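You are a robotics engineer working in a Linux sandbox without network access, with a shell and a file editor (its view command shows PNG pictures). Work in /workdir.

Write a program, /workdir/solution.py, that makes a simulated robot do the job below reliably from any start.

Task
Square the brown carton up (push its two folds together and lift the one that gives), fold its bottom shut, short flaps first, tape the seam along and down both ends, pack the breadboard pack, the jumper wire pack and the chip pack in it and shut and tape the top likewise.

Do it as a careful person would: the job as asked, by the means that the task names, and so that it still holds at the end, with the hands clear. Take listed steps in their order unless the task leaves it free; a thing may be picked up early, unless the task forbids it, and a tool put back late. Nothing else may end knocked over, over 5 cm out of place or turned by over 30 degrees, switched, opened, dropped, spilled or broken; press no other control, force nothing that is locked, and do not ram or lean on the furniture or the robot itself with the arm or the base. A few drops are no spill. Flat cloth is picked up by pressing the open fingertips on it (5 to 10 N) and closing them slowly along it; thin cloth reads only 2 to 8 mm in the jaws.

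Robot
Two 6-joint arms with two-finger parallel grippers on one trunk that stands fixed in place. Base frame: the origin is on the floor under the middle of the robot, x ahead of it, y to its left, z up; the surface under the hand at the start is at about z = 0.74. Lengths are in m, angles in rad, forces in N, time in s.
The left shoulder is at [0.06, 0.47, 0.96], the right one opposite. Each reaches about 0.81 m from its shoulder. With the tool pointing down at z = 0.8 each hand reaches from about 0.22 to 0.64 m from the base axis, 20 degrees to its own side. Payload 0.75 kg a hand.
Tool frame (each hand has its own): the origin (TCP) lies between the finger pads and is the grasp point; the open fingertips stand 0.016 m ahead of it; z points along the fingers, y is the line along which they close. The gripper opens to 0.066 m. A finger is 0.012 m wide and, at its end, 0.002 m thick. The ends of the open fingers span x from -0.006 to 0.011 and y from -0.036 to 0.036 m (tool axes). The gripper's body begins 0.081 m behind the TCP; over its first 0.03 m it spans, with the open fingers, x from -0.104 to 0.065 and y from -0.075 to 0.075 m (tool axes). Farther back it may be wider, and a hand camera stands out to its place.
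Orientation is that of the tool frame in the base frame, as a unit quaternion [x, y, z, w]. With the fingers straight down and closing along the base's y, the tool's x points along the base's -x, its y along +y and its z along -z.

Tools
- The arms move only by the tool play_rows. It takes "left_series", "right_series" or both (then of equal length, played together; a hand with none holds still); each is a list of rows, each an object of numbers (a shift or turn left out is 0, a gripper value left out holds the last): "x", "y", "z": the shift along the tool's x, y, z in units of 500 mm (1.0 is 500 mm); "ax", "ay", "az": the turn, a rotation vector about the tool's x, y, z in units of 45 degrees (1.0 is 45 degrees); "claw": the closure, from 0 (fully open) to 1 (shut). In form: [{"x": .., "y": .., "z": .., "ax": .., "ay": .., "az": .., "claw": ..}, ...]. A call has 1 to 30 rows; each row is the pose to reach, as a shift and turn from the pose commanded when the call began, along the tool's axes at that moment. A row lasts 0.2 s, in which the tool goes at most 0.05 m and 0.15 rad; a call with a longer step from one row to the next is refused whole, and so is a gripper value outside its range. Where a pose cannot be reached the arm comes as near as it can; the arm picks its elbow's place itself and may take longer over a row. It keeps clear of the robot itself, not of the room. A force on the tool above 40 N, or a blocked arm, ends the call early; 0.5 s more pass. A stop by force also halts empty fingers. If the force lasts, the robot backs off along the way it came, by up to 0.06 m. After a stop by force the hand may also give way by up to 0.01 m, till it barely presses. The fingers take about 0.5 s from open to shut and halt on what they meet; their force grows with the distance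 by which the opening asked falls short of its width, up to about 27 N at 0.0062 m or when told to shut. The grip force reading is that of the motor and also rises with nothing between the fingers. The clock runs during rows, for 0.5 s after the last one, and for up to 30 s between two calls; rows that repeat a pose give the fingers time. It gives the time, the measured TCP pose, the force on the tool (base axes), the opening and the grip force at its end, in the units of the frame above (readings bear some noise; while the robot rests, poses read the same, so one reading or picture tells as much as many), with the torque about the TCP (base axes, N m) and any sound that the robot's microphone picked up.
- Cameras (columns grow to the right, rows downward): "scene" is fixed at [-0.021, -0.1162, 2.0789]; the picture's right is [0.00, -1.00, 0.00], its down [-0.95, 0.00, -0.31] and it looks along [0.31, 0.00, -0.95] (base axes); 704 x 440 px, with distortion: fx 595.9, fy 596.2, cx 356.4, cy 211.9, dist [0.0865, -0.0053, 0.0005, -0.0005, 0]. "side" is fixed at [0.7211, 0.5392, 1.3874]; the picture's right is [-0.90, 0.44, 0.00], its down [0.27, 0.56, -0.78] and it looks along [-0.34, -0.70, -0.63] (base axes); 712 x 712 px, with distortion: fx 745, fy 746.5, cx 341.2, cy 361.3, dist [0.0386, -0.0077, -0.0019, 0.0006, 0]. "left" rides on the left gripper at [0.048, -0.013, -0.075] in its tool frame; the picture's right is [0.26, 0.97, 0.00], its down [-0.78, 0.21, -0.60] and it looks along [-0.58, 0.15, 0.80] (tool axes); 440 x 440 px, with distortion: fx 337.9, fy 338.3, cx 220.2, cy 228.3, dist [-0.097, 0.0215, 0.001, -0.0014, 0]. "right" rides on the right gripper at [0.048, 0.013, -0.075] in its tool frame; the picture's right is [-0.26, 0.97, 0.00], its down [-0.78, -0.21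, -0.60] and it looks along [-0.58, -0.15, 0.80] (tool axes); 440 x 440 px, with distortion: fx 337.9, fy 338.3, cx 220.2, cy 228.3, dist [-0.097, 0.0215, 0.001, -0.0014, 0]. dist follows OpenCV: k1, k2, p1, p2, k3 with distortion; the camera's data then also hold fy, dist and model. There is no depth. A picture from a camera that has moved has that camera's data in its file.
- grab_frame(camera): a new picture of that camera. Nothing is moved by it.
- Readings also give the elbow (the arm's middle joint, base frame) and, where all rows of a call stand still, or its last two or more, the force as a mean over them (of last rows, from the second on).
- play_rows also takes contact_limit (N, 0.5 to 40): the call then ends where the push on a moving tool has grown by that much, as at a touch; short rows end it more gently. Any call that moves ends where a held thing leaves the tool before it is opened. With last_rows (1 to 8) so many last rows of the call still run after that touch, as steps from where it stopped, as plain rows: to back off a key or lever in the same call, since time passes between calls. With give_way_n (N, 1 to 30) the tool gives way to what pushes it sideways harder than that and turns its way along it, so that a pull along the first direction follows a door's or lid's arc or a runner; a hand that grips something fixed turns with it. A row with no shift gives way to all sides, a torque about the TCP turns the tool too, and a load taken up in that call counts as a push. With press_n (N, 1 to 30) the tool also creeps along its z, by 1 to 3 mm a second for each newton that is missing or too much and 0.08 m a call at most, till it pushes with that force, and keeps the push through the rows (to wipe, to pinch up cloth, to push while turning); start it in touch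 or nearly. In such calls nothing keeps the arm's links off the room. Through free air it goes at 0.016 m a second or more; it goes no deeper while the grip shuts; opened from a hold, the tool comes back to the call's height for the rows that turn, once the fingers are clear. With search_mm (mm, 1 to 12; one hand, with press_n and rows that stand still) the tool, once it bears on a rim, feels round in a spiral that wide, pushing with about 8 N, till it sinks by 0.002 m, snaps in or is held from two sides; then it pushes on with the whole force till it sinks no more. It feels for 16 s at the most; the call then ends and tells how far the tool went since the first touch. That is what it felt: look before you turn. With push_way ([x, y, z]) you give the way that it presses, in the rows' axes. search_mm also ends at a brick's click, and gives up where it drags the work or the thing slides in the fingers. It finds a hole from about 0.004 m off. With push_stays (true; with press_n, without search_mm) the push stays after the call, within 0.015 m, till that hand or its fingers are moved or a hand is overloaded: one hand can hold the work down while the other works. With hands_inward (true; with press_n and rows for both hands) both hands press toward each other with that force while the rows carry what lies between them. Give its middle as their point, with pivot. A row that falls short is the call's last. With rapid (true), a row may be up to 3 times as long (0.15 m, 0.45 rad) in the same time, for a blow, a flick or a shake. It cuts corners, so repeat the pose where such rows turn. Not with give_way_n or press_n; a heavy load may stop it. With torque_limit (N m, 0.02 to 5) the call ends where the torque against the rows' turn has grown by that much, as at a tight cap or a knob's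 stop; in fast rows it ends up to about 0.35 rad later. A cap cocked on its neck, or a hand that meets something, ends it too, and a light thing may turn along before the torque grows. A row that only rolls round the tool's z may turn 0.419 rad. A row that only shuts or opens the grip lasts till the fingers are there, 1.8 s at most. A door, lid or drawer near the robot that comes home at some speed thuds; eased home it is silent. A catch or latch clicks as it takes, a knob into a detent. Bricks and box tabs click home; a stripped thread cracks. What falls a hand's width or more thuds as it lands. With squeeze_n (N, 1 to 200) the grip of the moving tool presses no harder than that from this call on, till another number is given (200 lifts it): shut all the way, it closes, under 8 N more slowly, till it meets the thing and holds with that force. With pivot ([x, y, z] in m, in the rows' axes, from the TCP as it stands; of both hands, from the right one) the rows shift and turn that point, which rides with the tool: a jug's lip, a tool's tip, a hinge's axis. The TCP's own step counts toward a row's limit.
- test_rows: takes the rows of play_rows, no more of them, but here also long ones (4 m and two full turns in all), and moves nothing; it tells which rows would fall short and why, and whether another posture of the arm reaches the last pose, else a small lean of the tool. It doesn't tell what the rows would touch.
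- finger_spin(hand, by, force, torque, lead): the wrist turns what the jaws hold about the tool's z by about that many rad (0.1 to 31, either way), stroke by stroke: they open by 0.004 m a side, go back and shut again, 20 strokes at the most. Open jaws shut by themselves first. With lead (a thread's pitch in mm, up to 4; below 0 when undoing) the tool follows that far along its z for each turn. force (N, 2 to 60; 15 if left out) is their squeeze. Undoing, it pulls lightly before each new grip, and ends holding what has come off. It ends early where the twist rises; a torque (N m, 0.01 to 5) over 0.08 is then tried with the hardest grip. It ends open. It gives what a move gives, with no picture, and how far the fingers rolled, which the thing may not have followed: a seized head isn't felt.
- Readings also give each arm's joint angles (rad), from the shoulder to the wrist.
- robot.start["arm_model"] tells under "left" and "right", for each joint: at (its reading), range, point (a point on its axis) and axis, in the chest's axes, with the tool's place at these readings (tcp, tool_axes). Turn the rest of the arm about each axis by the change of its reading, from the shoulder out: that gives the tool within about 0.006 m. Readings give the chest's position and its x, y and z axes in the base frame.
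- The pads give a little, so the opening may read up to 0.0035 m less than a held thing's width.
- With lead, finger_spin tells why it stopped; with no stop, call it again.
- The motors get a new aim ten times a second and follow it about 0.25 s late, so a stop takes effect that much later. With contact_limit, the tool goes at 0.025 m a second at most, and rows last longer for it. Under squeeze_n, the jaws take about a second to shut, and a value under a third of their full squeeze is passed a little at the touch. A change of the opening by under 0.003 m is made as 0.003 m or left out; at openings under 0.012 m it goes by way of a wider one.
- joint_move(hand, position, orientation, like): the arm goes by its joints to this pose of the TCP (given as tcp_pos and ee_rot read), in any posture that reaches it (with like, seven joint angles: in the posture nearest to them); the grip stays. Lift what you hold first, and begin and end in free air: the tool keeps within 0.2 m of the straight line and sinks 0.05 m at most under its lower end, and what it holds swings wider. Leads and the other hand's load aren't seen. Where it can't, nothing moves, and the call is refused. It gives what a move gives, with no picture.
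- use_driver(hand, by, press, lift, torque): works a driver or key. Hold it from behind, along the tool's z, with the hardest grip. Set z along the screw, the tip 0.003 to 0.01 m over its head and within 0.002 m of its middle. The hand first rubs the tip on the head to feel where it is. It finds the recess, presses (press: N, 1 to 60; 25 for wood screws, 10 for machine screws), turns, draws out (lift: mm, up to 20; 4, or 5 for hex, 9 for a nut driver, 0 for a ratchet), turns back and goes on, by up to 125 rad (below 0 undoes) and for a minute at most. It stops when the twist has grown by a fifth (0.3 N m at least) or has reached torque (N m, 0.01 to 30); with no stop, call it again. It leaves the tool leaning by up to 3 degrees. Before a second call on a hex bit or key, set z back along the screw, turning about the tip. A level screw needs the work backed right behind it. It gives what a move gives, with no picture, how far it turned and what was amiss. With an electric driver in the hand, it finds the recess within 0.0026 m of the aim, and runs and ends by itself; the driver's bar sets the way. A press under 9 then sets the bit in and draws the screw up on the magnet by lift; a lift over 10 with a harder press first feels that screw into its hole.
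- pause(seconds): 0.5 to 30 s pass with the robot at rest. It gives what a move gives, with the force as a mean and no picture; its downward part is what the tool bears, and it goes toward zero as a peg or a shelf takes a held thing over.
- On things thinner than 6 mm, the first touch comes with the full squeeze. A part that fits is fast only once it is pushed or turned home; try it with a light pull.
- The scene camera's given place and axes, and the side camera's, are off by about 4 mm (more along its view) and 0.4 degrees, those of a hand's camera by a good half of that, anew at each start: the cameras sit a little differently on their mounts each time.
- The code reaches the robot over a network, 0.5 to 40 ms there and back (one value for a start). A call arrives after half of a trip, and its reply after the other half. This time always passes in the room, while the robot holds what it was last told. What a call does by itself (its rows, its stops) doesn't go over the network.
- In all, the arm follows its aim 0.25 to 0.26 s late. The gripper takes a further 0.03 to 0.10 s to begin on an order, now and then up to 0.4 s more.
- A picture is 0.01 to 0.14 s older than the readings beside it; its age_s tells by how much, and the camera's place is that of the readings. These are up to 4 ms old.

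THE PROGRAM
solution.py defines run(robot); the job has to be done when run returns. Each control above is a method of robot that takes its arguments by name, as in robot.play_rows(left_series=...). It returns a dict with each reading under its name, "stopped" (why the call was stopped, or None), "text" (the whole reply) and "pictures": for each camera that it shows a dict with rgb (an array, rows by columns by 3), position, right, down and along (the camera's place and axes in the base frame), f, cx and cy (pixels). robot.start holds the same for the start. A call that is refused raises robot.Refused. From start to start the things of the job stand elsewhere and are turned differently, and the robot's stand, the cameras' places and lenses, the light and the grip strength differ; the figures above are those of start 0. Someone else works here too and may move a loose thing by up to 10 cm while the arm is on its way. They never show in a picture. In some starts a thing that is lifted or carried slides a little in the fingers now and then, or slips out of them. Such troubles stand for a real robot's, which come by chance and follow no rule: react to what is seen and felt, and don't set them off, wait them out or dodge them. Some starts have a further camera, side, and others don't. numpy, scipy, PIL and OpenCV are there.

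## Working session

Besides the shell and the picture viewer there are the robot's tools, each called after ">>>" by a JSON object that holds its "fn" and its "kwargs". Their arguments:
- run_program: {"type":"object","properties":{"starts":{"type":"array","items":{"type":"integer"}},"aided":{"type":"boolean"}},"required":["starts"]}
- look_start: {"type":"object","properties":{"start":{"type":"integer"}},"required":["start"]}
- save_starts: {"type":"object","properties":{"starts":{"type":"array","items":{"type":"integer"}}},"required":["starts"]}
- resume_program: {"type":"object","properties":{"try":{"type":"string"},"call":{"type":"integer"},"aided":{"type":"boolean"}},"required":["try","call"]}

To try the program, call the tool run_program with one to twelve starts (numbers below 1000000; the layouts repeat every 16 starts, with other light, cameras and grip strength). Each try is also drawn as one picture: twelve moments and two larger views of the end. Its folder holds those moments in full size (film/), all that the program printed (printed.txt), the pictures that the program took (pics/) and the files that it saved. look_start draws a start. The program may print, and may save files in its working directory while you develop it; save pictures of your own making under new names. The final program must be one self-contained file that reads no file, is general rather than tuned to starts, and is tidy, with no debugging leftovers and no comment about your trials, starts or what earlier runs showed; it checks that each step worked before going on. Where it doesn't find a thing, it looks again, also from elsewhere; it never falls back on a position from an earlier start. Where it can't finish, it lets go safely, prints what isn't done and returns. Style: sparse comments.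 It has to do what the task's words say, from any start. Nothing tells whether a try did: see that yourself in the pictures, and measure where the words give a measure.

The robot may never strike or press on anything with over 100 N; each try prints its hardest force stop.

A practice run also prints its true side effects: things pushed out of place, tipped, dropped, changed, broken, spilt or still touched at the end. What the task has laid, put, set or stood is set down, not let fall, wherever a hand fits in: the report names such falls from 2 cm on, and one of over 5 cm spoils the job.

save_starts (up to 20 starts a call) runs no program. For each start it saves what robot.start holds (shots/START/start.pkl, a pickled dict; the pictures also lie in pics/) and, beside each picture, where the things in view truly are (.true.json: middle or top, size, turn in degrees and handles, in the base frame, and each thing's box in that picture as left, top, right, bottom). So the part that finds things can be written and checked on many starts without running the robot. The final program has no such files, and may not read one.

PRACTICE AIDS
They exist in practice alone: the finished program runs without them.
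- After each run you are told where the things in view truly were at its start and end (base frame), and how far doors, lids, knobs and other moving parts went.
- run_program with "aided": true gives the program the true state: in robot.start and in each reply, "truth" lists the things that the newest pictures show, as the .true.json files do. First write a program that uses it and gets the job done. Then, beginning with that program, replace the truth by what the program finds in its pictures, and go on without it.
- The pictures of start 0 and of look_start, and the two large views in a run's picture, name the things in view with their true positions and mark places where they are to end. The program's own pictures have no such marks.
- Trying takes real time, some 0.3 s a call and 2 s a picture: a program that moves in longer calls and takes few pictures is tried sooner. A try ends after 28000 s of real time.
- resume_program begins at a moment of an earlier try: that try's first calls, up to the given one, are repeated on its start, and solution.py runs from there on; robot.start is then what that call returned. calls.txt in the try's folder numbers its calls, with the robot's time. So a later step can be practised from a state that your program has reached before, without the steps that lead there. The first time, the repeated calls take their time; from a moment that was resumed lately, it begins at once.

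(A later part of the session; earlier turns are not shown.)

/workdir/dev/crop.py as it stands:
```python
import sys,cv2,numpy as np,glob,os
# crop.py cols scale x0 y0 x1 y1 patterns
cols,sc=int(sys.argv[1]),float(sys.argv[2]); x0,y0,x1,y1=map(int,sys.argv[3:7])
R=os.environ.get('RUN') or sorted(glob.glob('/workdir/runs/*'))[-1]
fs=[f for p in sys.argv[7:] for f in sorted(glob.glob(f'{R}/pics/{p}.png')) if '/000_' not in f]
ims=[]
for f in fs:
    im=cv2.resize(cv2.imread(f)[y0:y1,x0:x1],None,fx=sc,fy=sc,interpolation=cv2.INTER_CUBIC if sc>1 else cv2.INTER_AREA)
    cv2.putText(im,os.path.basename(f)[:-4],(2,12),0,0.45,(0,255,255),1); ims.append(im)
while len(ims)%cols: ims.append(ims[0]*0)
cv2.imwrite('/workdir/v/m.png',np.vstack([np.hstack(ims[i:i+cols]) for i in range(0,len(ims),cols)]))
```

```bash
cd /workdir; cat p/a_geo.py p/b_arms.py
```

```text
import copy
import math

import cv2
import numpy as np
from scipy import ndimage
from scipy.optimize import least_squares, minimize
from scipy.spatial.transform import Rotation as Rot

HANDS = ("left", "right")
SIDE = {"left": 1.0, "right": -1.0}
TABLE = 0.74
DOWN = np.diag([-1.0, 1.0, -1.0])


def V(*a):
    return np.array(a, float)


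X, Y, UP = V(1, 0, 0), V(0, 1, 0), V(0, 0, 1)


def unit(v):
    return np.asarray(v, float) / np.linalg.norm(v)


def rv(v):
    return Rot.from_rotvec(v).as_matrix()


def rlog(R):
    return Rot.from_matrix(R).as_rotvec()


def turn(axis, a):
    c, s = math.cos(a), math.sin(a)
    if axis == 0:
        return np.array([[1, 0, 0], [0, c, -s], [0, s, c]])
    if axis == 1:
        return np.array([[c, 0, s], [0, 1, 0], [-s, 0, c]])
    return np.array([[c, -s, 0], [s, c, 0], [0, 0, 1]])


def Rx(deg):
    return turn(0, math.radians(deg))


def Ry(deg):
    return turn(1, math.radians(deg))


def Rz(deg):
    return turn(2, math.radians(deg))


def cos(deg):
    return math.cos(math.radians(deg))


def sin(deg):
    return math.sin(math.radians(deg))


def tan(deg):
    return math.tan(math.radians(deg))


def frame(z, y):
    z = unit(z)
    y = unit(y - z * np.dot(y, z))
    return np.column_stack([np.cross(y, z), y, z])


def leaning(h, tilt):
    """The hand points down and leans out to its own side."""
    return Rx(-SIDE[h] * tilt) @ DOWN


# Arm kinematics

SHOULDER = {"left": V(0.06, 0.47, 0.96), "right": V(0.06, -0.47, 0.96)}
UPPER, BENT, FORE, HAND = math.hypot(0.3, 0.06), math.atan2(0.06, 0.3), 0.3, 0.2
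LIMITS = np.array([[-3.05, 3.05], [-1.81, 1.22], [0.04, 3.1], [-3.05, 3.05], [-1.83, 2.19], [-3.05, 3.05]])
TOOL0 = np.array([[0, 0, 1.0], [0, 1, 0], [-1, 0, 0]])


def joints_of(reply, h):
    q, s = reply[h + "_joint angles"], -SIDE[h]
    return V(s * q[0], q[1], q[3], s * q[4], q[5], s * q[6])


def chain(h, q):
    """The joints' axes, points on them, and the tool's pose."""
    R1 = turn(2, q[0])
    elbow = SHOULDER[h] + R1 @ turn(1, q[1]) @ V(0.06, 0, 0.3)
    R3 = R1 @ turn(1, q[1] + q[2] - math.pi / 2)
    wrist = elbow + R3[:, 0] * FORE
    R4 = R3 @ turn(0, q[3])
    R = R4 @ turn(1, q[4]) @ turn(0, q[5]) @ TOOL0
    axes = np.array([UP, R1[:, 1], R1[:, 1], R3[:, 0], R4[:, 1], R[:, 2]])
    points = np.array([SHOULDER[h], SHOULDER[h], elbow, wrist, wrist, wrist])
    return axes, points, wrist + R[:, 2] * HAND, R


def fk(h, q):
    return chain(h, q)[2:]


def ik(h, p, R, near=None):
    w = p - R[:, 2] * HAND - SHOULDER[h]
    r, d = math.hypot(w[0], w[1]), np.linalg.norm(w)
    if not 0.1 < d < UPPER + FORE - 1e-4:
        return None
    q1 = math.atan2(w[1], w[0])
    q2 = math.atan2(r, w[2]) - math.acos((UPPER ** 2 + d * d - FORE ** 2) / (2 * UPPER * d)) - BENT
    q3 = math.acos((d * d - UPPER ** 2 - FORE ** 2) / (2 * UPPER * FORE)) + BENT
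    M = (turn(2, q1) @ turn(1, q2 + q3 - math.pi / 2)).T @ R @ TOOL0.T
    both = [V(q1, q2, q3, math.atan2(s * M[1, 0], -s * M[2, 0]), s * math.acos(np.clip(M[0, 0], -1, 1)),
              math.atan2(s * M[0, 1], s * M[0, 2])) for s in (1, -1)]
    return both[0] if near is None else min(both, key=lambda q: np.abs(q - near).sum())


def margin(q):
    return -9.0 if q is None else float(min((q - LIMITS[:, 0]).min(), (LIMITS[:, 1] - q).min()))


# Moving the arms

SAG = V(0, -0.0135, -0.0095, 0, 0, 0)
RUB = 0.85 * V(0.0027, 0.0115, 0.0095, 0.0035, 0.0035, 0.003)
STIFF = V(70, 225, 225, 70, 130, 9)


class Trouble(Exception):
    pass


def capped(v, most):
    return v * min(1.0, most / max(np.linalg.norm(v), 1e-9))


class Arm:
    """What one arm is to do: its point `tip` (tool axes) belongs at `at`, turned as `R`, and pushes with `press`.
    `lead` and `twist` are small corrections learnt from the readings."""

    def __init__(self, side, reply):
        self.side = side
        self.read(reply)
        self.tip = np.zeros(3)
        self.restart(self.tcp, self.axes)

    def restart(self, p, R):
        self.cmd = self.aim = (p, R)
        self.at, self.R = p + R @ self.tip, R
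        self.goal, self.drift = ik(self.side, p, R, self.q), np.zeros(6)
        self.goal = self.q if self.goal is None else self.goal
        self.lead, self.twist, self.press, self.pressed = np.zeros((4, 3))
        self.yields = False

    def read(self, reply):
        h = self.side
        self.tcp = V(*reply[h + "_tcp_pos"])
        self.axes = Rot.from_quat(reply[h + "_ee_rot"]).as_matrix()
        self.push = -V(*reply[h + "_contact_force"])
        self.width = reply[h + "_width"]
        self.q = joints_of(reply, h)

    @property
    def pos(self):
        return self.tcp + self.axes @ self.tip

    def use(self, tip):
        self.at = self.at + self.R @ (tip - self.tip)
        self.lead = self.lead + (rv(self.twist) - np.eye(3)) @ self.R @ (tip - self.tip)
        self.tip = tip

    def pose(self):
        R = rv(self.twist) @ self.R
        return self.at + self.lead - R @ self.tip, R

    def order(self, p, R, press):
        """The command that brings the soft joints to this pose against sag, friction and the push."""
        q = ik(self.side, p, R, self.goal)
        if margin(q) < 0.03 or np.abs(q - self.goal).max() > 0.9:
            raise Trouble(f"the {self.side} arm cannot reach {np.round(p, 3)}")
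        self.drift = np.clip(self.drift + (q - self.goal) / 0.002, -1, 1)
        self.goal, self.aim, self.pressed = q, (p, R), press
        axes, points = chain(self.side, q)[:2]
        return fk(self.side, q + SAG + RUB * self.drift + np.cross(axes, p + R @ self.tip - points) @ press / STIFF)

    def trim(self, by_force=True, gain=0.7, most=0.007):
        """Correct by the last reading: by the place, and along the push by the force."""
        miss, along = self.at - self.pos, np.zeros(3)
        if self.yields:
            way = unit(self.press)
            lack = ((self.pressed - self.push) @ way) * (0.0017 - 0.0011 * way[2] ** 2) * by_force
            along = way * np.clip(self.lead @ way + gain * np.clip(lack, -0.012, 0.012), -0.03, 0.03)
            self.lead, miss = self.lead - way * (self.lead @ way), miss - way * (miss @ way)
        self.lead = along + capped(self.lead + gain * miss, most)
        self.twist = capped(self.twist + gain * rlog(self.R @ self.axes.T), 0.04)

    def rebase(self):
        """Take the place reached as the aim, with the command unchanged."""
        self.lead, self.at = self.lead + self.at - self.pos, self.pos

    def relax(self):
        self.at = self.pos
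        self.lead, self.twist, self.press = np.zeros((3, 3))


class Arms:
    def __init__(self, robot):
        self.robot = robot
        self.arm = {h: Arm(h, robot.start) for h in HANDS}
        self.left, self.right = self.arm["left"], self.arm["right"]

    def take(self, reply):
        self.reply = reply
        for a in self.arm.values():
            a.read(reply)

    def play(self, paths, **options):
        """paths: hand -> one (position, axes, claw) for each row. False if the robot stopped."""
        n = max(map(len, paths.values()))
        trial = {h: copy.copy(self.arm[h]) for h in paths}
        orders = {h: [] for h in paths}
        for k in range(n):
            legs, parts = {}, 1
            for h, a in trial.items():
                p, R, claw = paths[h][min(k, len(paths[h]) - 1)]
                (p0, R0), a.cmd = a.cmd, a.order(p, R, a.pressed + (a.press - a.pressed) / min(n - k, max(3 - k, 1)))
                legs[h] = (p0, R0, a.cmd[0] - p0, rlog(R0.T @ a.cmd[1]), claw)
                parts = max(parts, math.ceil(np.linalg.norm(legs[h][2]) / 0.048), math.ceil(np.linalg.norm(legs[h][3]) / 0.145))
            for h, (p0, R0, shift, spin, claw) in legs.items():
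                orders[h] += [(p0 + shift * s, R0 @ rv(spin * s), claw) for s in np.arange(1, parts + 1) / parts]
        n = max(map(len, orders.values()))
        for i in range(0, n, 30):
            series = {}
            for h, path in orders.items():
                a = self.arm[h]
                p0, R0 = a.cmd
                rows = series[h + "_series"] = []
                for p, R, claw in path[i:i + 30]:
                    step = np.r_[R0.T @ (p - p0) / 0.5, rlog(R0.T @ R) / (math.pi / 4)]
                    rows.append(dict(zip(("x", "y", "z", "ax", "ay", "az"), map(float, step))))
                    if claw is not None:
                        rows[-1]["claw"] = float(claw)
                a.cmd, a.goal, a.aim, a.drift, a.pressed = (p, R), trial[h].goal, trial[h].aim, trial[h].drift, trial[h].pressed
            self.take(self.robot.play_rows(**series, **options))
            if self.reply["stopped"]:
                for h in paths:
                    self.arm[h].restart(self.arm[h].tcp, self.arm[h].axes)
                return False
        return True

    def go(self, ways, step=0.035, hold=0, **options):
        """ways: hand -> waypoint or list of them, each (place, axes, claw); None keeps. Hands go in step."""
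        ways = {h: w if isinstance(w, list) else [w] for h, w in ways.items()}
        paths = {h: [] for h in ways}
        last = {h: self.arm[h].aim for h in ways}
        for k in range(max(map(len, ways.values()))):
            legs, n = {}, 1
            for h, way in ways.items():
                a = self.arm[h]
                at, R, claw = (*way[min(k, len(way) - 1)], None, None, None)[:3]
                a.at, a.R = a.at if at is None else at, a.R if R is None else R
                (p0, R0), (p1, R1) = last[h], a.pose()
                legs[h] = (p0 + R0 @ a.tip, p1 + R1 @ a.tip, R0, rlog(R0.T @ R1), claw)
                far = max(np.linalg.norm(p1 - p0), np.linalg.norm(legs[h][1] - legs[h][0]))
                n = max(n, math.ceil(far / step), math.ceil(np.linalg.norm(legs[h][3]) / min(0.11, 6 * step)))
                last[h] = (p1, R1)
            for h, (t0, t1, R0, spin, claw) in legs.items():
                for s in np.arange(1, n + 1) / n:
                    R = R0 @ rv(spin * s)
                    paths[h].append((t0 + (t1 - t0) * s - R @ self.arm[h].tip, R, claw))
        return self.play({h: path + path[-1:] * hold for h, path in paths.items()}, **options)

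    def steer(self, ways, push={}, brace={}, step=0.02, by_force=True, **options):
        """Like go, after a correction by the last reading. push: hand -> force that it is to keep up,
        brace: hand -> force that it is to bear in its place."""
        for h in ways:
            a = self.arm[h]
            a.press, a.yields = push.get(h, brace.get(h, np.zeros(3))), h in push
            a.trim(by_force)
        return self.go(ways, step, **options)

    def settle(self, hands=HANDS, within=0.0015, push={}, tries=4):
        for _ in range(tries):
            off = []
            for h in hands:
                a = self.arm[h]
                miss = a.at - a.pos
                if h in push:
                    way = unit(push[h])
                    miss += way * ((np.linalg.norm(push[h]) - a.push @ way) * 0.0008 - miss @ way)
                off.append(np.linalg.norm(miss))
            if max(off) < within:
                return
            self.steer({h: () for h in hands}, push)

    def feel(self, hands, way=-UP, force=5.0, far=0.04, step=0.003):
        """Creep on till each hand bears on something; gives the places, None for no touch."""
        rest = {h: self.arm[h].push @ way for h in hands}
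        found = {}
        for _ in range(math.ceil(far / step)):
            self.go({h: (self.arm[h].at + way * step,) for h in hands if h not in found})
            found.update({h: self.arm[h].pos for h in hands if h not in found and self.arm[h].push @ way > rest[h] + force})
            if len(found) == len(hands):
                break
        return {h: found.get(h) for h in hands}

    def swing(self, goals):
        """Go by the joints through free air. goals: hand -> (place, axes, claw)."""
        spans, n = {}, 1
        for h, goal in goals.items():
            a = self.arm[h]
            a.relax()
            a.at, a.R, claw = (*goal, None)[:3]
            q0, q1 = a.goal, ik(h, *a.pose())
            if margin(q1) < 0.03:
                q1 = ik(h, *a.pose(), V(0, 0, 0, 0, -99, 0))
            if margin(q1) < 0.03:
                raise Trouble(f"the {h} arm cannot reach {np.round(a.at, 3)}")
            spans[h] = (q0, q1, claw)
            poses = [fk(h, q0 + (q1 - q0) * s) for s in np.linspace(0, 1, 21)]
            for (p0, R0), (p1, R1) in zip(poses, poses[1:]):
                n = max(n, math.ceil(20 * np.linalg.norm(p1 - p0) / 0.04), math.ceil(20 * np.linalg.norm(rlog(R0.T @ R1)) / 0.12))
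        return self.play({h: [(*fk(h, q0 + (q1 - q0) * k / n), claw) for k in range(1, n + 1)]
                          for h, (q0, q1, claw) in spans.items()})

    def travel(self, h, p, R):
        """A joint move of the TCP, which also sets the commanded pose anew."""
        a, s = self.arm[h], -SIDE[h]
        q = ik(h, p, R)
        self.take(self.robot.joint_move(hand=h, position=list(map(float, p)),
                                        orientation=list(map(float, Rot.from_matrix(R).as_quat())),
                                        like=list(map(float, (s * q[0], q[1], 0, q[2], s * q[3], q[4], s * q[5])))))
        a.tip = np.zeros(3)
        a.restart(p, R)
```

```bash
cd /workdir; cat p/m_job.py p/z_dev.py dev/x.py mk
```

```text
# The job

LONG, SHORT, HIGH, FLAP, BOARD = 0.2, 0.14, 0.101, 0.07, 0.0037
REST = {"left": V(0.3, 0.25, 1.03), "right": V(0.3, -0.42, 1.03)}
POINT = V(0, 0, 0.012)
ENDS = LONG / 2 + BOARD


class Job(Arms):
    def rest(self, hands=HANDS):
        for h in hands:
            self.arm[h].use(np.zeros(3))
        self.swing({h: (REST[h], DOWN) for h in hands})

    def pinch_folds(self, O, W):
        L, R = self.left, self.right
        ey = W[:, 1]
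        L.use(V(0, -0.002, 0.012))
        R.use(V(0, -0.033, 0.012))
        self.swing({"left": (O + 0.118 * ey + 0.07 * UP, W @ leaning("left", 34), 1),
                    "right": (O - 0.258 * ey + 0.07 * UP, W @ leaning("right", 33), 0)})
        self.steer({h: (a.at - 0.053 * UP,) for h, a in self.arm.items()})
        self.steer({h: () for h in HANDS})
        floor = self.feel(HANDS)
        self.floor = {h: floor[h][2] for h in HANDS}
        for h, rise in (("left", 0.0025), ("right", 0.008)):
            a = self.arm[h]
            a.at = V(*a.at[:2], floor[h][2] + rise)
        self.go({h: () for h in HANDS})
        for _ in range(2):
            self.steer({h: () for h in HANDS})
        for _ in range(5):
            self.steer({"left": (L.at - ey * 0.0038,), "right": (R.at + ey * 0.0034,)})
        for _ in range(15):
            if R.push @ ey > 7:
                break
            force = ey * max(R.push @ ey + 2.5, 1)
            self.steer({"left": (), "right": (R.at + ey * 0.001,)}, {"right": force}, {"left": -force})

    def pop(self, W):
        """Push the folds together and lift the right one till the carton gives."""
        L, R = self.left, self.right
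        ey = W[:, 1]
        span, force = np.linalg.norm(R.pos - L.pos), 12.5
        L.at = V(*L.pos[:2], L.at[2])
        for _ in range(25):
            way = unit(L.at - R.pos)
            high = R.at[2] > self.floor["right"] + 0.069
            force += high
            rise = 0.007 * np.cross(W[:, 0], way) * (R.push @ way > 9 and not high)
            self.steer({"left": (), "right": (R.at + rise,)}, {"right": way * force}, {"left": -ey * max(R.push @ ey, 0)})
            if span - np.linalg.norm(R.pos - L.pos) > 0.008 or force > 19:
                break
        tell(self, "pop", hands=HANDS)
        R.relax()

    def square(self, O, W):
        L, R = self.left, self.right
        ey = W[:, 1]
        self.pinch_folds(O, W)
        hinge = V(*R.pos[:2], self.floor["right"] + 0.005) + ey * SHORT
        arc = lambda angle: hinge + SHORT * (UP * sin(angle) - ey * cos(angle))
        self.pop(W)
        for angle in (40, 50, 60, 70, 80, 88, 94):
            self.steer({"left": (), "right": (arc(angle), W @ leaning("right", min(33, 60 - 0.55 * angle)))},
                       brace={"right": unit(L.at - arc(angle)) * 5, "left": -ey * 4}, step=0.008)
        tell(self, "90", hands=HANDS)
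        down = {"right": -UP * 12}
        R.rebase()
        self.steer({"right": (None, W @ leaning("right", -1))}, down, step=0.008, by_force=False)
        R.use(V(0, 0.033, 0.014))
        self.steer({"right": (None, W @ leaning("right", -9))}, down, step=0.008, by_force=False)
        tell(self, "press", "side", hands=HANDS)
        L.relax()
        self.go({"left": (L.at + ey * 0.02 + UP * 0.01,)}, 0.01)
        self.go({"left": [(L.at + ey * 0.05 + UP * 0.05,), (L.at + ey * 0.12 + UP * 0.2,)]})
        top = R.at
        hinge = hinge + top - arc(94)
        for angle in (104, 114, 124, 132, 137):
            self.steer({"right": (arc(angle),)}, {"right": -UP * min(12, 40 - angle / 4)}, step=0.008, by_force=False)
            tell(self, angle, hands=["right"])
        R.relax()
        self.go({"right": [(arc(angle) + UP * (137 - angle) / 2500,) for angle in range(125, 84, -10)]}, 0.012)
        self.go({"right": (R.at + UP * 0.08,)})
        self.rest()
        tell(self, "square", "side")

    def shove(self, c, W, far):
        """Push the lying carton to the right, low on its left wall."""
        L, ey = self.left, W[:, 1]
        L.use(POINT)
        foot = V(*c[:2], TABLE + 0.018) + ey * ENDS
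        self.swing({"left": (foot + ey * 0.03 + UP * 0.06, W @ leaning("left", 36), 1)})
        self.steer({"left": (foot + ey * 0.02,)})
        self.steer({"left": (foot - ey * far,)}, step=0.01)
        self.go({"left": (L.at + ey * 0.05 + UP * 0.06,)})

    def clasp_pose(self, h, W, roll, tilt):
        inward = -SIDE[h] * Y
        z = inward * cos(tilt) - UP * sin(tilt)
        return W @ Ry(roll) @ frame(z, np.cross(z, -(UP * cos(tilt) + inward * sin(tilt))))

    def clasp(self, c, W, roll, tilt):
        """Take the carton between the fingertips of both hands, by its end walls."""
        u = W[:, 1]
        for a in self.arm.values():
            a.use(V(0, 0, 0.014))
        self.swing({h: (c + SIDE[h] * u * (ENDS + 0.06) + UP * 0.12, self.clasp_pose(h, W, roll, tilt), 0.25) for h in HANDS})
        self.steer({h: (c + SIDE[h] * u * (ENDS + 0.03),) for h in HANDS}, step=0.03)
        self.steer({h: (c + SIDE[h] * u * (ENDS + 0.012),) for h in HANDS})
        self.steer({h: (c + SIDE[h] * u * ENDS,) for h in HANDS}, step=0.006)
        for force in (3, 5, 7, 7):
            self.carry([(c, W, roll, tilt)], 0.006, force)

    def carry(self, way, step=0.02, force=7.0):
        L, R = self.left, self.right
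        u = unit(L.at - R.at)
        drift = (L.at - L.pos + R.at - R.pos) @ u / 2
        lack = np.clip(((R.pressed - L.pressed) - (R.push - L.push)) @ u / 2 * 0.0018, -0.008, 0.008)
        for h, a in self.arm.items():
            along = a.lead @ u
            a.lead, a.yields = a.lead - u * along, False
            a.at, keep = a.at + u * ((a.pos - a.at) @ u), a.at
            a.trim()
            a.at = keep
            a.lead = a.lead + u * np.clip(along + 0.7 * (drift - SIDE[h] * lack), -0.025, 0.025)
            a.lead = rv(np.cross(u, way[-1][1][:, 1])) @ a.lead
            a.press = -SIDE[h] * way[-1][1][:, 1] * force
        self.go({h: [(c + SIDE[h] * W[:, 1] * ENDS, self.clasp_pose(h, W, roll, tilt)) for c, W, roll, tilt in way] for h in HANDS}, step)

    def unclasp(self):
        u = unit(self.left.at - self.right.at)
        for a in self.arm.values():
            a.relax()
        self.go({h: (a.at + SIDE[h] * u * 0.012,) for h, a in self.arm.items()}, 0.004)
        self.go({h: [(a.at + SIDE[h] * u * 0.025,), (a.at + SIDE[h] * u * 0.03 + UP * 0.12, rv(np.cross(UP, u) * -0.4 * SIDE[h]) @ a.R)] for h, a in self.arm.items()})

    def flap_point(self, c, out, reach, radius, angle):
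        """A point on a flap's outer face; c is the middle of the rim."""
        return c + out * (reach - radius * sin(angle)) + UP * radius * cos(angle)

    def fold_short(self, c, W):
        u, v = W[:, 1], W[:, 0]
        at = lambda h, r, angle: self.flap_point(c - UP * 0.0045, SIDE[h] * u, LONG / 2, r, angle)
        for a in self.arm.values():
            a.use(POINT)
        self.swing({h: (at(h, 0.06, -35) + UP * 0.08, W @ leaning(h, 25), 1) for h in HANDS})
        self.steer({h: (at(h, 0.06, -25),) for h in HANDS})
        self.steer({h: (at(h, 0.055, -10),) for h in HANDS})
        for angle in range(10, 141, 20):
            k = np.clip((angle - 50) / 70, 0, 1)
            self.steer({h: (at(h, 0.052 - 0.017 * k, angle - 4), W @ leaning(h, 25 - 5 * k)) for h in HANDS}, step=0.01)
            if angle > 80: tell(self, angle, "side" if angle in (130,) else None, hands=HANDS)
        self.go({h: (a.at + UP * 0.12 + SIDE[h] * u * 0.02, W @ leaning(h, 25)) for h, a in self.arm.items()})

    def flap_grip(self, c, W, angle, back=0.0, out=0.0):
        """The right hand's pose at the right end of the far long flap."""
        u, v = W[:, 1], W[:, 0]
        along, normal = UP * cos(angle) - v * sin(angle), v * cos(angle) + UP * sin(angle)
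        R = frame(u * sin(60) - along * cos(60), normal)
        return c + v * (SHORT + BOARD) / 2 - u * 0.077 + along * 0.05 + normal * out - R[:, 2] * back, R

    def fold_long(self, c0, W0, c, W):
        """The right hand takes the far long flap, moves the carton to c, W and folds that flap while the
        left keeps the short flaps down. Then the left folds the near one and is left holding both."""
        L, R = self.left, self.right
        u, v = W[:, 1], W[:, 0]
        near = lambda r, angle: self.flap_point(c, -v, SHORT / 2, r, angle) + u * 0.03 + BOARD * (UP * sin(angle) - v * cos(angle))
        R.use(np.zeros(3))
        self.swing({"right": (*self.flap_grip(c0, W0, 0, 0.07), 0)})
        self.steer({"right": self.flap_grip(c0, W0, 0)})
        self.steer({"right": (None, None, 1)}, hold=4)
        self.go({"right": self.flap_grip(c + UP * 0.002, W, 0)}, 0.01)
        L.use(V(0, -0.0345, 0.015))
        spot = c - u * 0.047
        self.swing({"left": (spot + UP * 0.13 + u * 0.12, W @ leaning("left", 25), 0)})
        self.steer({"left": [(spot + UP * 0.075 + u * 0.05,), (spot + UP * 0.06 + v * 0.015,)], "right": self.flap_grip(c, W, 0)})
        tell(self, "over", "side", hands=HANDS)
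        self.steer({"left": [(spot - UP * 0.004 + v * 0.015,), (spot - UP * 0.006 - v * 0.004,)]}, step=0.008)
        tell(self, "held", "side", hands=HANDS)
        for angle in (20, 40):
            self.steer({"right": self.flap_grip(c, W, angle)}, step=0.012)
            tell(self, angle, hands=HANDS)
        self.go({"left": [(L.at + UP * 0.06 + u * 0.01,), (L.at + UP * 0.13 + u * 0.1,)]}, 0.015)
        tell(self, "out", "side", hands=HANDS)
        self.steer({"right": [self.flap_grip(c, W, angle) for angle in (54, 68)]}, step=0.012)
        L.use(V(0, -0.0335, 0.015))
        self.swing({"left": (near(0.05, -25) + UP * 0.07 + u * 0.05, W @ leaning("left", 38) @ Rz(90), 0)})
        self.steer({"left": (near(0.056, -20),)})
        tell(self, "near", "side", hands=HANDS)
        for r, angle in ((0.055, 0), (0.049, 25), (0.043, 50), (0.039, 72)):
            self.steer({"left": (near(r, angle),)}, brace={"left": (v * cos(angle) - UP) * min(angle, 50) / 8}, step=0.008)
            tell(self, angle, hands=HANDS)
        self.go({"right": (*self.flap_grip(c, W, 68, 0, 0.006), 0.7)}, hold=3)
        self.go({"right": self.flap_grip(c, W, 68, 0.08, 0.006)}, 0.015)
        self.steer({"left": (near(0.037, 90),)}, {"left": -UP * 22}, step=0.008, by_force=False)
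        tell(self, "long", "side", hands=HANDS)

import pickle as _pk, base64 as _b64, zlib as _z
np.set_printoptions(precision=4, suppress=True, linewidth=150)
LOG = []; MARKS = {}
def ff(v, k=1): return ','.join(f'{x*k:.0f}' for x in v)
class Spy:
    def __init__(s, robot, n=0): s.r = robot; s.start = robot.start; s.Refused = robot.Refused; s.n = n; s.truth = robot.start.get('truth', []); s.job = None; s.last = robot.start
    def __getattr__(s, name):
        def call(**kw):
            r = getattr(s.r, name)(**kw); s.n += 1
            if 'truth' in r: s.truth = r['truth']
            if name == 'grab_frame': LOG.append(('pic', s.n, kw['camera'], {k: v for k, v in s.last.items() if k not in ('pictures', 'text')}, r['pictures'][kw['camera']], r.get('truth')))
            elif name != 'test_rows':
                s.last = r
                LOG.append(('move', {h: s.job.arm[h].cmd for h in HANDS}, {k: v for k, v in r.items() if k != 'pictures'}, s.n, {h: (a.at, a.R, a.tip) for h, a in s.job.arm.items()}))
                if r['stopped']: print(f'STOP@{s.n}', r['stopped'][:70])
                for l in r.get('text', '').split('\n'):
                    if l and not l.startswith(('time_s', 'left_', 'right_', 'left joints', 'right joints', 'chest', 'stops so', 'stopped')): print(f'NOTE@{s.n}', l[:140])
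            return r
        return call
def truth(J, cam=None):
    if cam: J.robot.grab_frame(camera=cam)
    return {t['name'].replace('brown carton ', ''): t for t in J.robot.truth}
def tell(J, tag='', cam=None, hands=(), gun=False):
    T = truth(J, cam); s = f'<{tag}@{J.robot.n}> '
    for n, t in sorted(T.items()):
        k = ''.join(w[0] for w in n.split())
        if 'now' in t and (k == 'lw' or (k[-1] == 'f' and abs(t['now']) > 1.9) or (k == 'rw' and 'left wall' not in T)): s += f"{k}={t['now']:.0f} "
    for n in ('brown carton', 'red tape gun')[:1 + gun]:
        if n in T: s += f"| {ff(T[n]['centre'], 1000)} y{T[n].get('yaw'):.0f} t{T[n].get('tilt')} "
    for h in hands: a = J.arm[h]; s += f'| {h[0].upper()} {ff(a.pos, 1000)} e {ff(a.pos - a.at, 1000)} P {ff(a.push)} '
    print(s); return T
def mark(J, name):
    MARKS[name] = (J.robot.n, _pk.dumps({k: ({h: a.__dict__ for h, a in v.items()} if k == 'arm' else v) for k, v in J.__dict__.items() if k not in ('robot', 'left', 'right', 'reply')}))
def devrun(robot, stages):
    spy = Spy(robot, RESUME[1] if RESUME else 0)
    if RESUME:
        J = Job.__new__(Job); J.__dict__.update(_pk.loads(_z.decompress(_b64.b64decode(RESUME[2])))); J.robot = spy
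        for h in HANDS: a = Arm.__new__(Arm); a.__dict__.update(J.arm[h]); J.arm[h] = a; setattr(J, h, a)
        names = [s[0] for s in stages]; stages = stages[names.index(RESUME[0]):]
    else: J = Job(spy)
    spy.job = J
    try:
        for name, f in stages:
            mark(J, name); f(J)
        mark(J, 'end')
    finally:
        _pk.dump(LOG, open('log.pkl', 'wb')); _pk.dump(MARKS, open('marks.pkl', 'wb'))
import os
def s_home(J):
    for h in HANDS: J.travel(h, REST[h], DOWN)
def s_square(J):
    t=truth(J,'scene')['brown carton']; J.square(V(*t['centre'][:2],TABLE),Rz(t['yaw']+90)); check(J)
def s_turn(J):
    t=truth(J,'side')['brown carton']; J.shove(V(*t['centre']),Rz(t['yaw']+90),0.07); J.rest(['left'])
    t=truth(J,'side')['brown carton']; W=Rz(t['yaw']+90); c=V(*t['centre'][:2],0.826)-W[:,1]*0.008
    J.clasp(c,W,90,0); I=np.eye(3)
    J.carry([(c+UP*0.03,W,90,0)]); J.carry([(V(0.38,-0.13,0.88),I,90,0)])
    c2=V(0.38,-0.13,0.9)
    for r in range(15,91,15): J.carry([(c2,I,90+r,-r/9)],step=0.012)
    tell(J,'turned',hands=HANDS)
    J.carry([(c2-UP*0.03,I,180,-10)],step=0.01); J.carry([(c2-UP*0.041,I,180,-10)],step=0.005); tell(J,'down',hands=HANDS)
    J.unclasp(); J.rest(); tell(J,'free','side')
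def check(J,lo=70):
    T=truth(J,'side'); w=T.get('left wall') or T.get('right wall') or T['back wall']
    assert lo<w['now']<180-lo
def boxpose(J,z):
    T=truth(J,'scene'); T.update(truth(J,'side')); t=T['brown carton']; W=Rz(t['yaw']+90)
    if W[1,1]<0: W=W@Rz(180)
    f=V(*t['centre']); o=[T[k] for k in ('inside top','back wall','left wall','right wall') if k in T]
    c=f+W[:,0]*0.072*np.sign((V(*o[0]['centre'])-f)@W[:,0])
    if t['centre'][2]<0.77: c,W=getattr(J,'box',(V(0.38,-0.12,0),Rz(0)))
    print('box',ff(c,1000),t['yaw'],t['tilt']); return V(*c[:2],z),W
def s_short(J):
    J.fold_short(*boxpose(J,0.9115)); J.rest(); tell(J,'short','side')
def s_long(J):
    b=boxpose(J,0.913) if J.robot.n>1 and 'mock' not in os.getcwd() else (V(0.358,-0.107,0.913),Rz(0))
    J.box=V(0.36,-0.09,0.913),Rz(38); J.fold_long(*b,*J.box); J.rest(['right']); tell(J,'long','side')
def run(robot): devrun(robot,[('home',s_home),('square',s_square),('turn',s_turn),('short',s_short),('long',s_long)][:6])
#!/usr/bin/env python3
# mk EXPERIMENT.py [RUN MARK [AS]]: build a dev solution.py, optionally resuming at a mark of a run
import sys,glob,pickle,base64,zlib
a=sys.argv[1:]; res=None
if len(a)>1:
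    R=glob.glob(f'/workdir/runs/{int(a[1]):03d}_*')[0]; n,st=pickle.load(open(R+'/marks.pkl','rb'))[a[2]]
    res=(a[-1],n,base64.b64encode(zlib.compress(st)).decode()); print('resume',R.split('/')[-1],n)
s=''.join(open(f).read() for f in sorted(glob.glob('/workdir/p/*.py')))+f'RESUME={res!r}\n'+open(a[0]).read()
open('/workdir/solution.py','w').write(s)
```

>>> {"fn": "resume_program", "kwargs": {"try": "037_start6", "call": 100, "aided": true}}

```text
start 6: the program ran to its end; ended at 156 s after 29 calls; force stops 0; side effects: kit carton left bottom is still touched; kit carton front bottom is still touched; picture: runs/040_start6/film.png
truly, at the start (base frame, m): brown carton middle [0.311, -0.117, 0.742], turned -91.0 degrees; breadboard pack middle [0.513, 0.094, 0.75], turned -108.0 degrees; brown carton inside top [0.267, -0.116, 0.813], turned -91.0 degrees; jumper wire pack middle [0.334, 0.111, 0.753], turned 100.0 degrees; chip pack middle [0.224, 0.051, 0.752], turned 103.0 degrees; brown carton back wall middle [0.308, -0.257, 0.751], turned to 178.0 degrees (shut 90.0, open 0.0); brown carton back top flap middle [0.395, -0.259, 0.751], turned to 0.0 degrees (shut 90.0, open 0.0); brown carton back bottom flap middle [0.222, -0.255, 0.751], turned to 0.0 degrees (shut 90.0, open 0.0); brown carton front top flap middle [0.398, -0.119, 0.742], turned to 0.0 degrees (shut 90.0, open 0.0); brown carton left wall middle [0.312, -0.087, 0.748], turned to 2.0 degrees (shut 90.0, open 0.0); brown carton left top flap middle [0.394, -0.089, 0.748], turned to 0.0 degrees (shut 90.0, open 0.0); brown carton front bottom flap middle [0.225, -0.115, 0.742], turned to 0.0 degrees (shut 90.0, open 0.0); brown carton left bottom flap middle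 [0.23, -0.085, 0.748], turned to 0.0 degrees (shut 90.0, open 0.0); red tape gun middle [0.502, -0.425, 0.769], turned 23.0 degrees; red meter lead middle [0.57, 0.408, 0.806]; black meter lead middle [0.577, 0.406, 0.806]
truly, at the end (base frame, m): brown carton middle [0.342, -0.099, 0.861], turned -84.0 degrees; breadboard pack middle [0.513, 0.094, 0.75], turned -108.0 degrees; brown carton inside top [0.413, -0.092, 0.906], turned -84.0 degrees; jumper wire pack middle [0.334, 0.111, 0.753], turned 100.0 degrees; chip pack middle [0.224, 0.051, 0.752], turned 103.0 degrees; brown carton left bottom flap middle [0.405, -0.028, 0.897], turned to 107.9 degrees (shut 90.0, open 0.0); brown carton front bottom flap middle [0.341, -0.099, 0.948], turned to -0.4 degrees (shut 90.0, open 0.0); brown carton left wall middle [0.404, 0.006, 0.861], turned to 87.3 degrees (shut 90.0, open 0.0); brown carton back bottom flap middle [0.464, -0.093, 0.94], turned to 37.6 degrees (shut 90.0, open 0.0); brown carton right bottom flap middle [0.422, -0.161, 0.909], turned to 88.3 degrees (shut 90.0, open 0.0); brown carton back wall middle [0.485, -0.091, 0.862], turned to 92.7 degrees (shut 90.0, open 0.0); brown carton front top flap middle [0.34, -0.099, 0.775], turned to -3.7 degrees (shut 90.0, open 0.0); brown carton left top flap middle [0.404, 0.006, 0.779], turned to 0.0 degrees (shut 90.0, open 0.0); brown carton right wall middle [0.424, -0.197, 0.861], turned to 87.3 degrees (shut 90.0, open 0.0); brown carton back top flap middle [0.484, -0.091, 0.775], turned to 2.4 degrees (shut 90.0, open 0.0); brown carton right top flap middle [0.424, -0.197, 0.779], turned to -0.0 degrees (shut 90.0, open 0.0)
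truly, parts that move: brown carton back wall turns from 90 (shut) to 0 (open) degrees: 178 at the start, 89.3 to 178 on the way, 92.7 at the end; brown carton back top flap turns from 90 (shut) to 0 (open) degrees: 0 at the start, -1.4 to 2.7 on the way, 2.4 at the end; brown carton back bottom flap turns from 90 (shut) to 0 (open) degrees: 0 at the start, -2.9 to 67.2 on the way, 37.6 at the end; brown carton front top flap turns from 90 (shut) to 0 (open) degrees: 0 at the start, -3.7 to 2.5 on the way, -3.7 at the end; brown carton left wall turns from 90 (shut) to 0 (open) degrees: 2 at the start, 2 to 90.7 on the way, 87.3 at the end; brown carton left top flap turns from 90 (shut) to 0 (open) degrees: 0 at the start, 0 to 0 on the way, 0 at the end; brown carton front bottom flap turns from 90 (shut) to 0 (open) degrees: 0 at the start, -1.5 to 11.3 on the way, -0.4 at the end; brown carton left bottom flap turns from 90 (shut) to 0 (open) degrees: 0 at the start, 0 to 108.2 on the way, 107.9 at the end
box 358,-107,861 -89.0 90
<over@109> bbf=-2 lbf=71 lw=87 rbf=69 | 303,-134,861 y-53 t90 | L 402,-117,972 e 1,1,-1 P 2,-6,2 | R 466,-108,964 e 2,-1,1 P 0,-0,-5 
<held@111> bbf=-3 lbf=106 lw=87 rbf=96 | 301,-133,861 y-53 t90 | L 401,-123,911 e 15,6,4 P 0,-6,-1 | R 464,-106,964 e -0,1,1 P -2,0,-7 
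<20@112> bbf=14 ftf=2 lbf=106 lw=87 rbf=96 | 299,-134,861 y-53 t90 | L 399,-125,911 e 13,5,4 P 0,-5,-2 | R 450,-116,962 e -0,1,2 P -4,-2,-5 
<40@113> bbf=32 lbf=106 lw=87 rbf=96 | 299,-131,861 y-54 t90 | L 386,-132,910 e -0,-3,3 P 1,-3,-1 | R 439,-124,956 e 0,3,4 P -4,-3,-5 
<out@115> bbf=34 lbf=81 lw=87 rbf=88 | 297,-124,862 y-55 t90 | L 326,-51,1032 e 1,-0,-5 P -1,2,-0 | R 436,-122,955 e -3,5,3 P -1,-2,-3 
<near@119> bbf=66 btf=3 lbf=87 lw=87 rbf=89 | 301,-130,862 y-53 t90 | L 269,-122,967 e 1,1,2 P 1,-4,0 | R 426,-132,933 e -2,3,1 P 2,-1,-6 
<0@120> bbf=66 btf=2 fbf=2 lbf=87 lw=87 rbf=89 | 301,-129,862 y-54 t90 | L 273,-117,964 e -11,-5,-4 P 0,7,-0 | R 426,-132,932 e -1,3,1 P 0,-3,-5 
<25@121> bbf=66 fbf=10 lbf=87 lw=88 rbf=89 | 309,-122,861 y-60 t90 | L 288,-104,962 e -12,-6,3 P 4,6,-6 | R 433,-138,932 e 5,-3,0 P -2,-3,-4 
<50@122> bbf=67 fbf=11 lbf=87 lw=88 rbf=89 | 315,-117,861 y-65 t90 | L 294,-98,942 e -17,-7,-1 P 8,6,-10 | R 438,-142,932 e 10,-7,0 P -5,-2,-4 
<72@123> bbf=67 fbf=3 lbf=88 lw=88 rbf=89 | 319,-113,861 y-68 t90 | L 294,-95,922 e -21,-8,-6 P 6,4,-9 | R 440,-144,932 e 12,-9,-0 P -4,-2,-4 
<long@127> bbf=38 btf=2 ftf=-4 lbf=108 lw=87 rbf=88 | 342,-99,861 y-84 t90 | L 326,-82,910 e 10,4,-7 P 0,-2,-37 | R 444,-216,945 e 2,-5,-7 P -2,0,1 
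<long@129> bbf=38 btf=2 ftf=-4 lbf=108 lw=87 rbf=88 | 342,-99,861 y-84 t90
```

```bash
cd /workdir; ls runs/040_start6/pics | head -30; python3 dev/crop.py 3 0.8 180 30 712 530 '1[0-9]?_side'
```

```text
121_side.json
121_side.png
122_scene.json
122_scene.png
123_side.json
123_side.png
132_side.json
132_side.png
134_side.json
134_side.png
139_side.json
139_side.png
143_side.json
143_side.png
153_side.json
153_side.png
155_side.json
155_side.png
```

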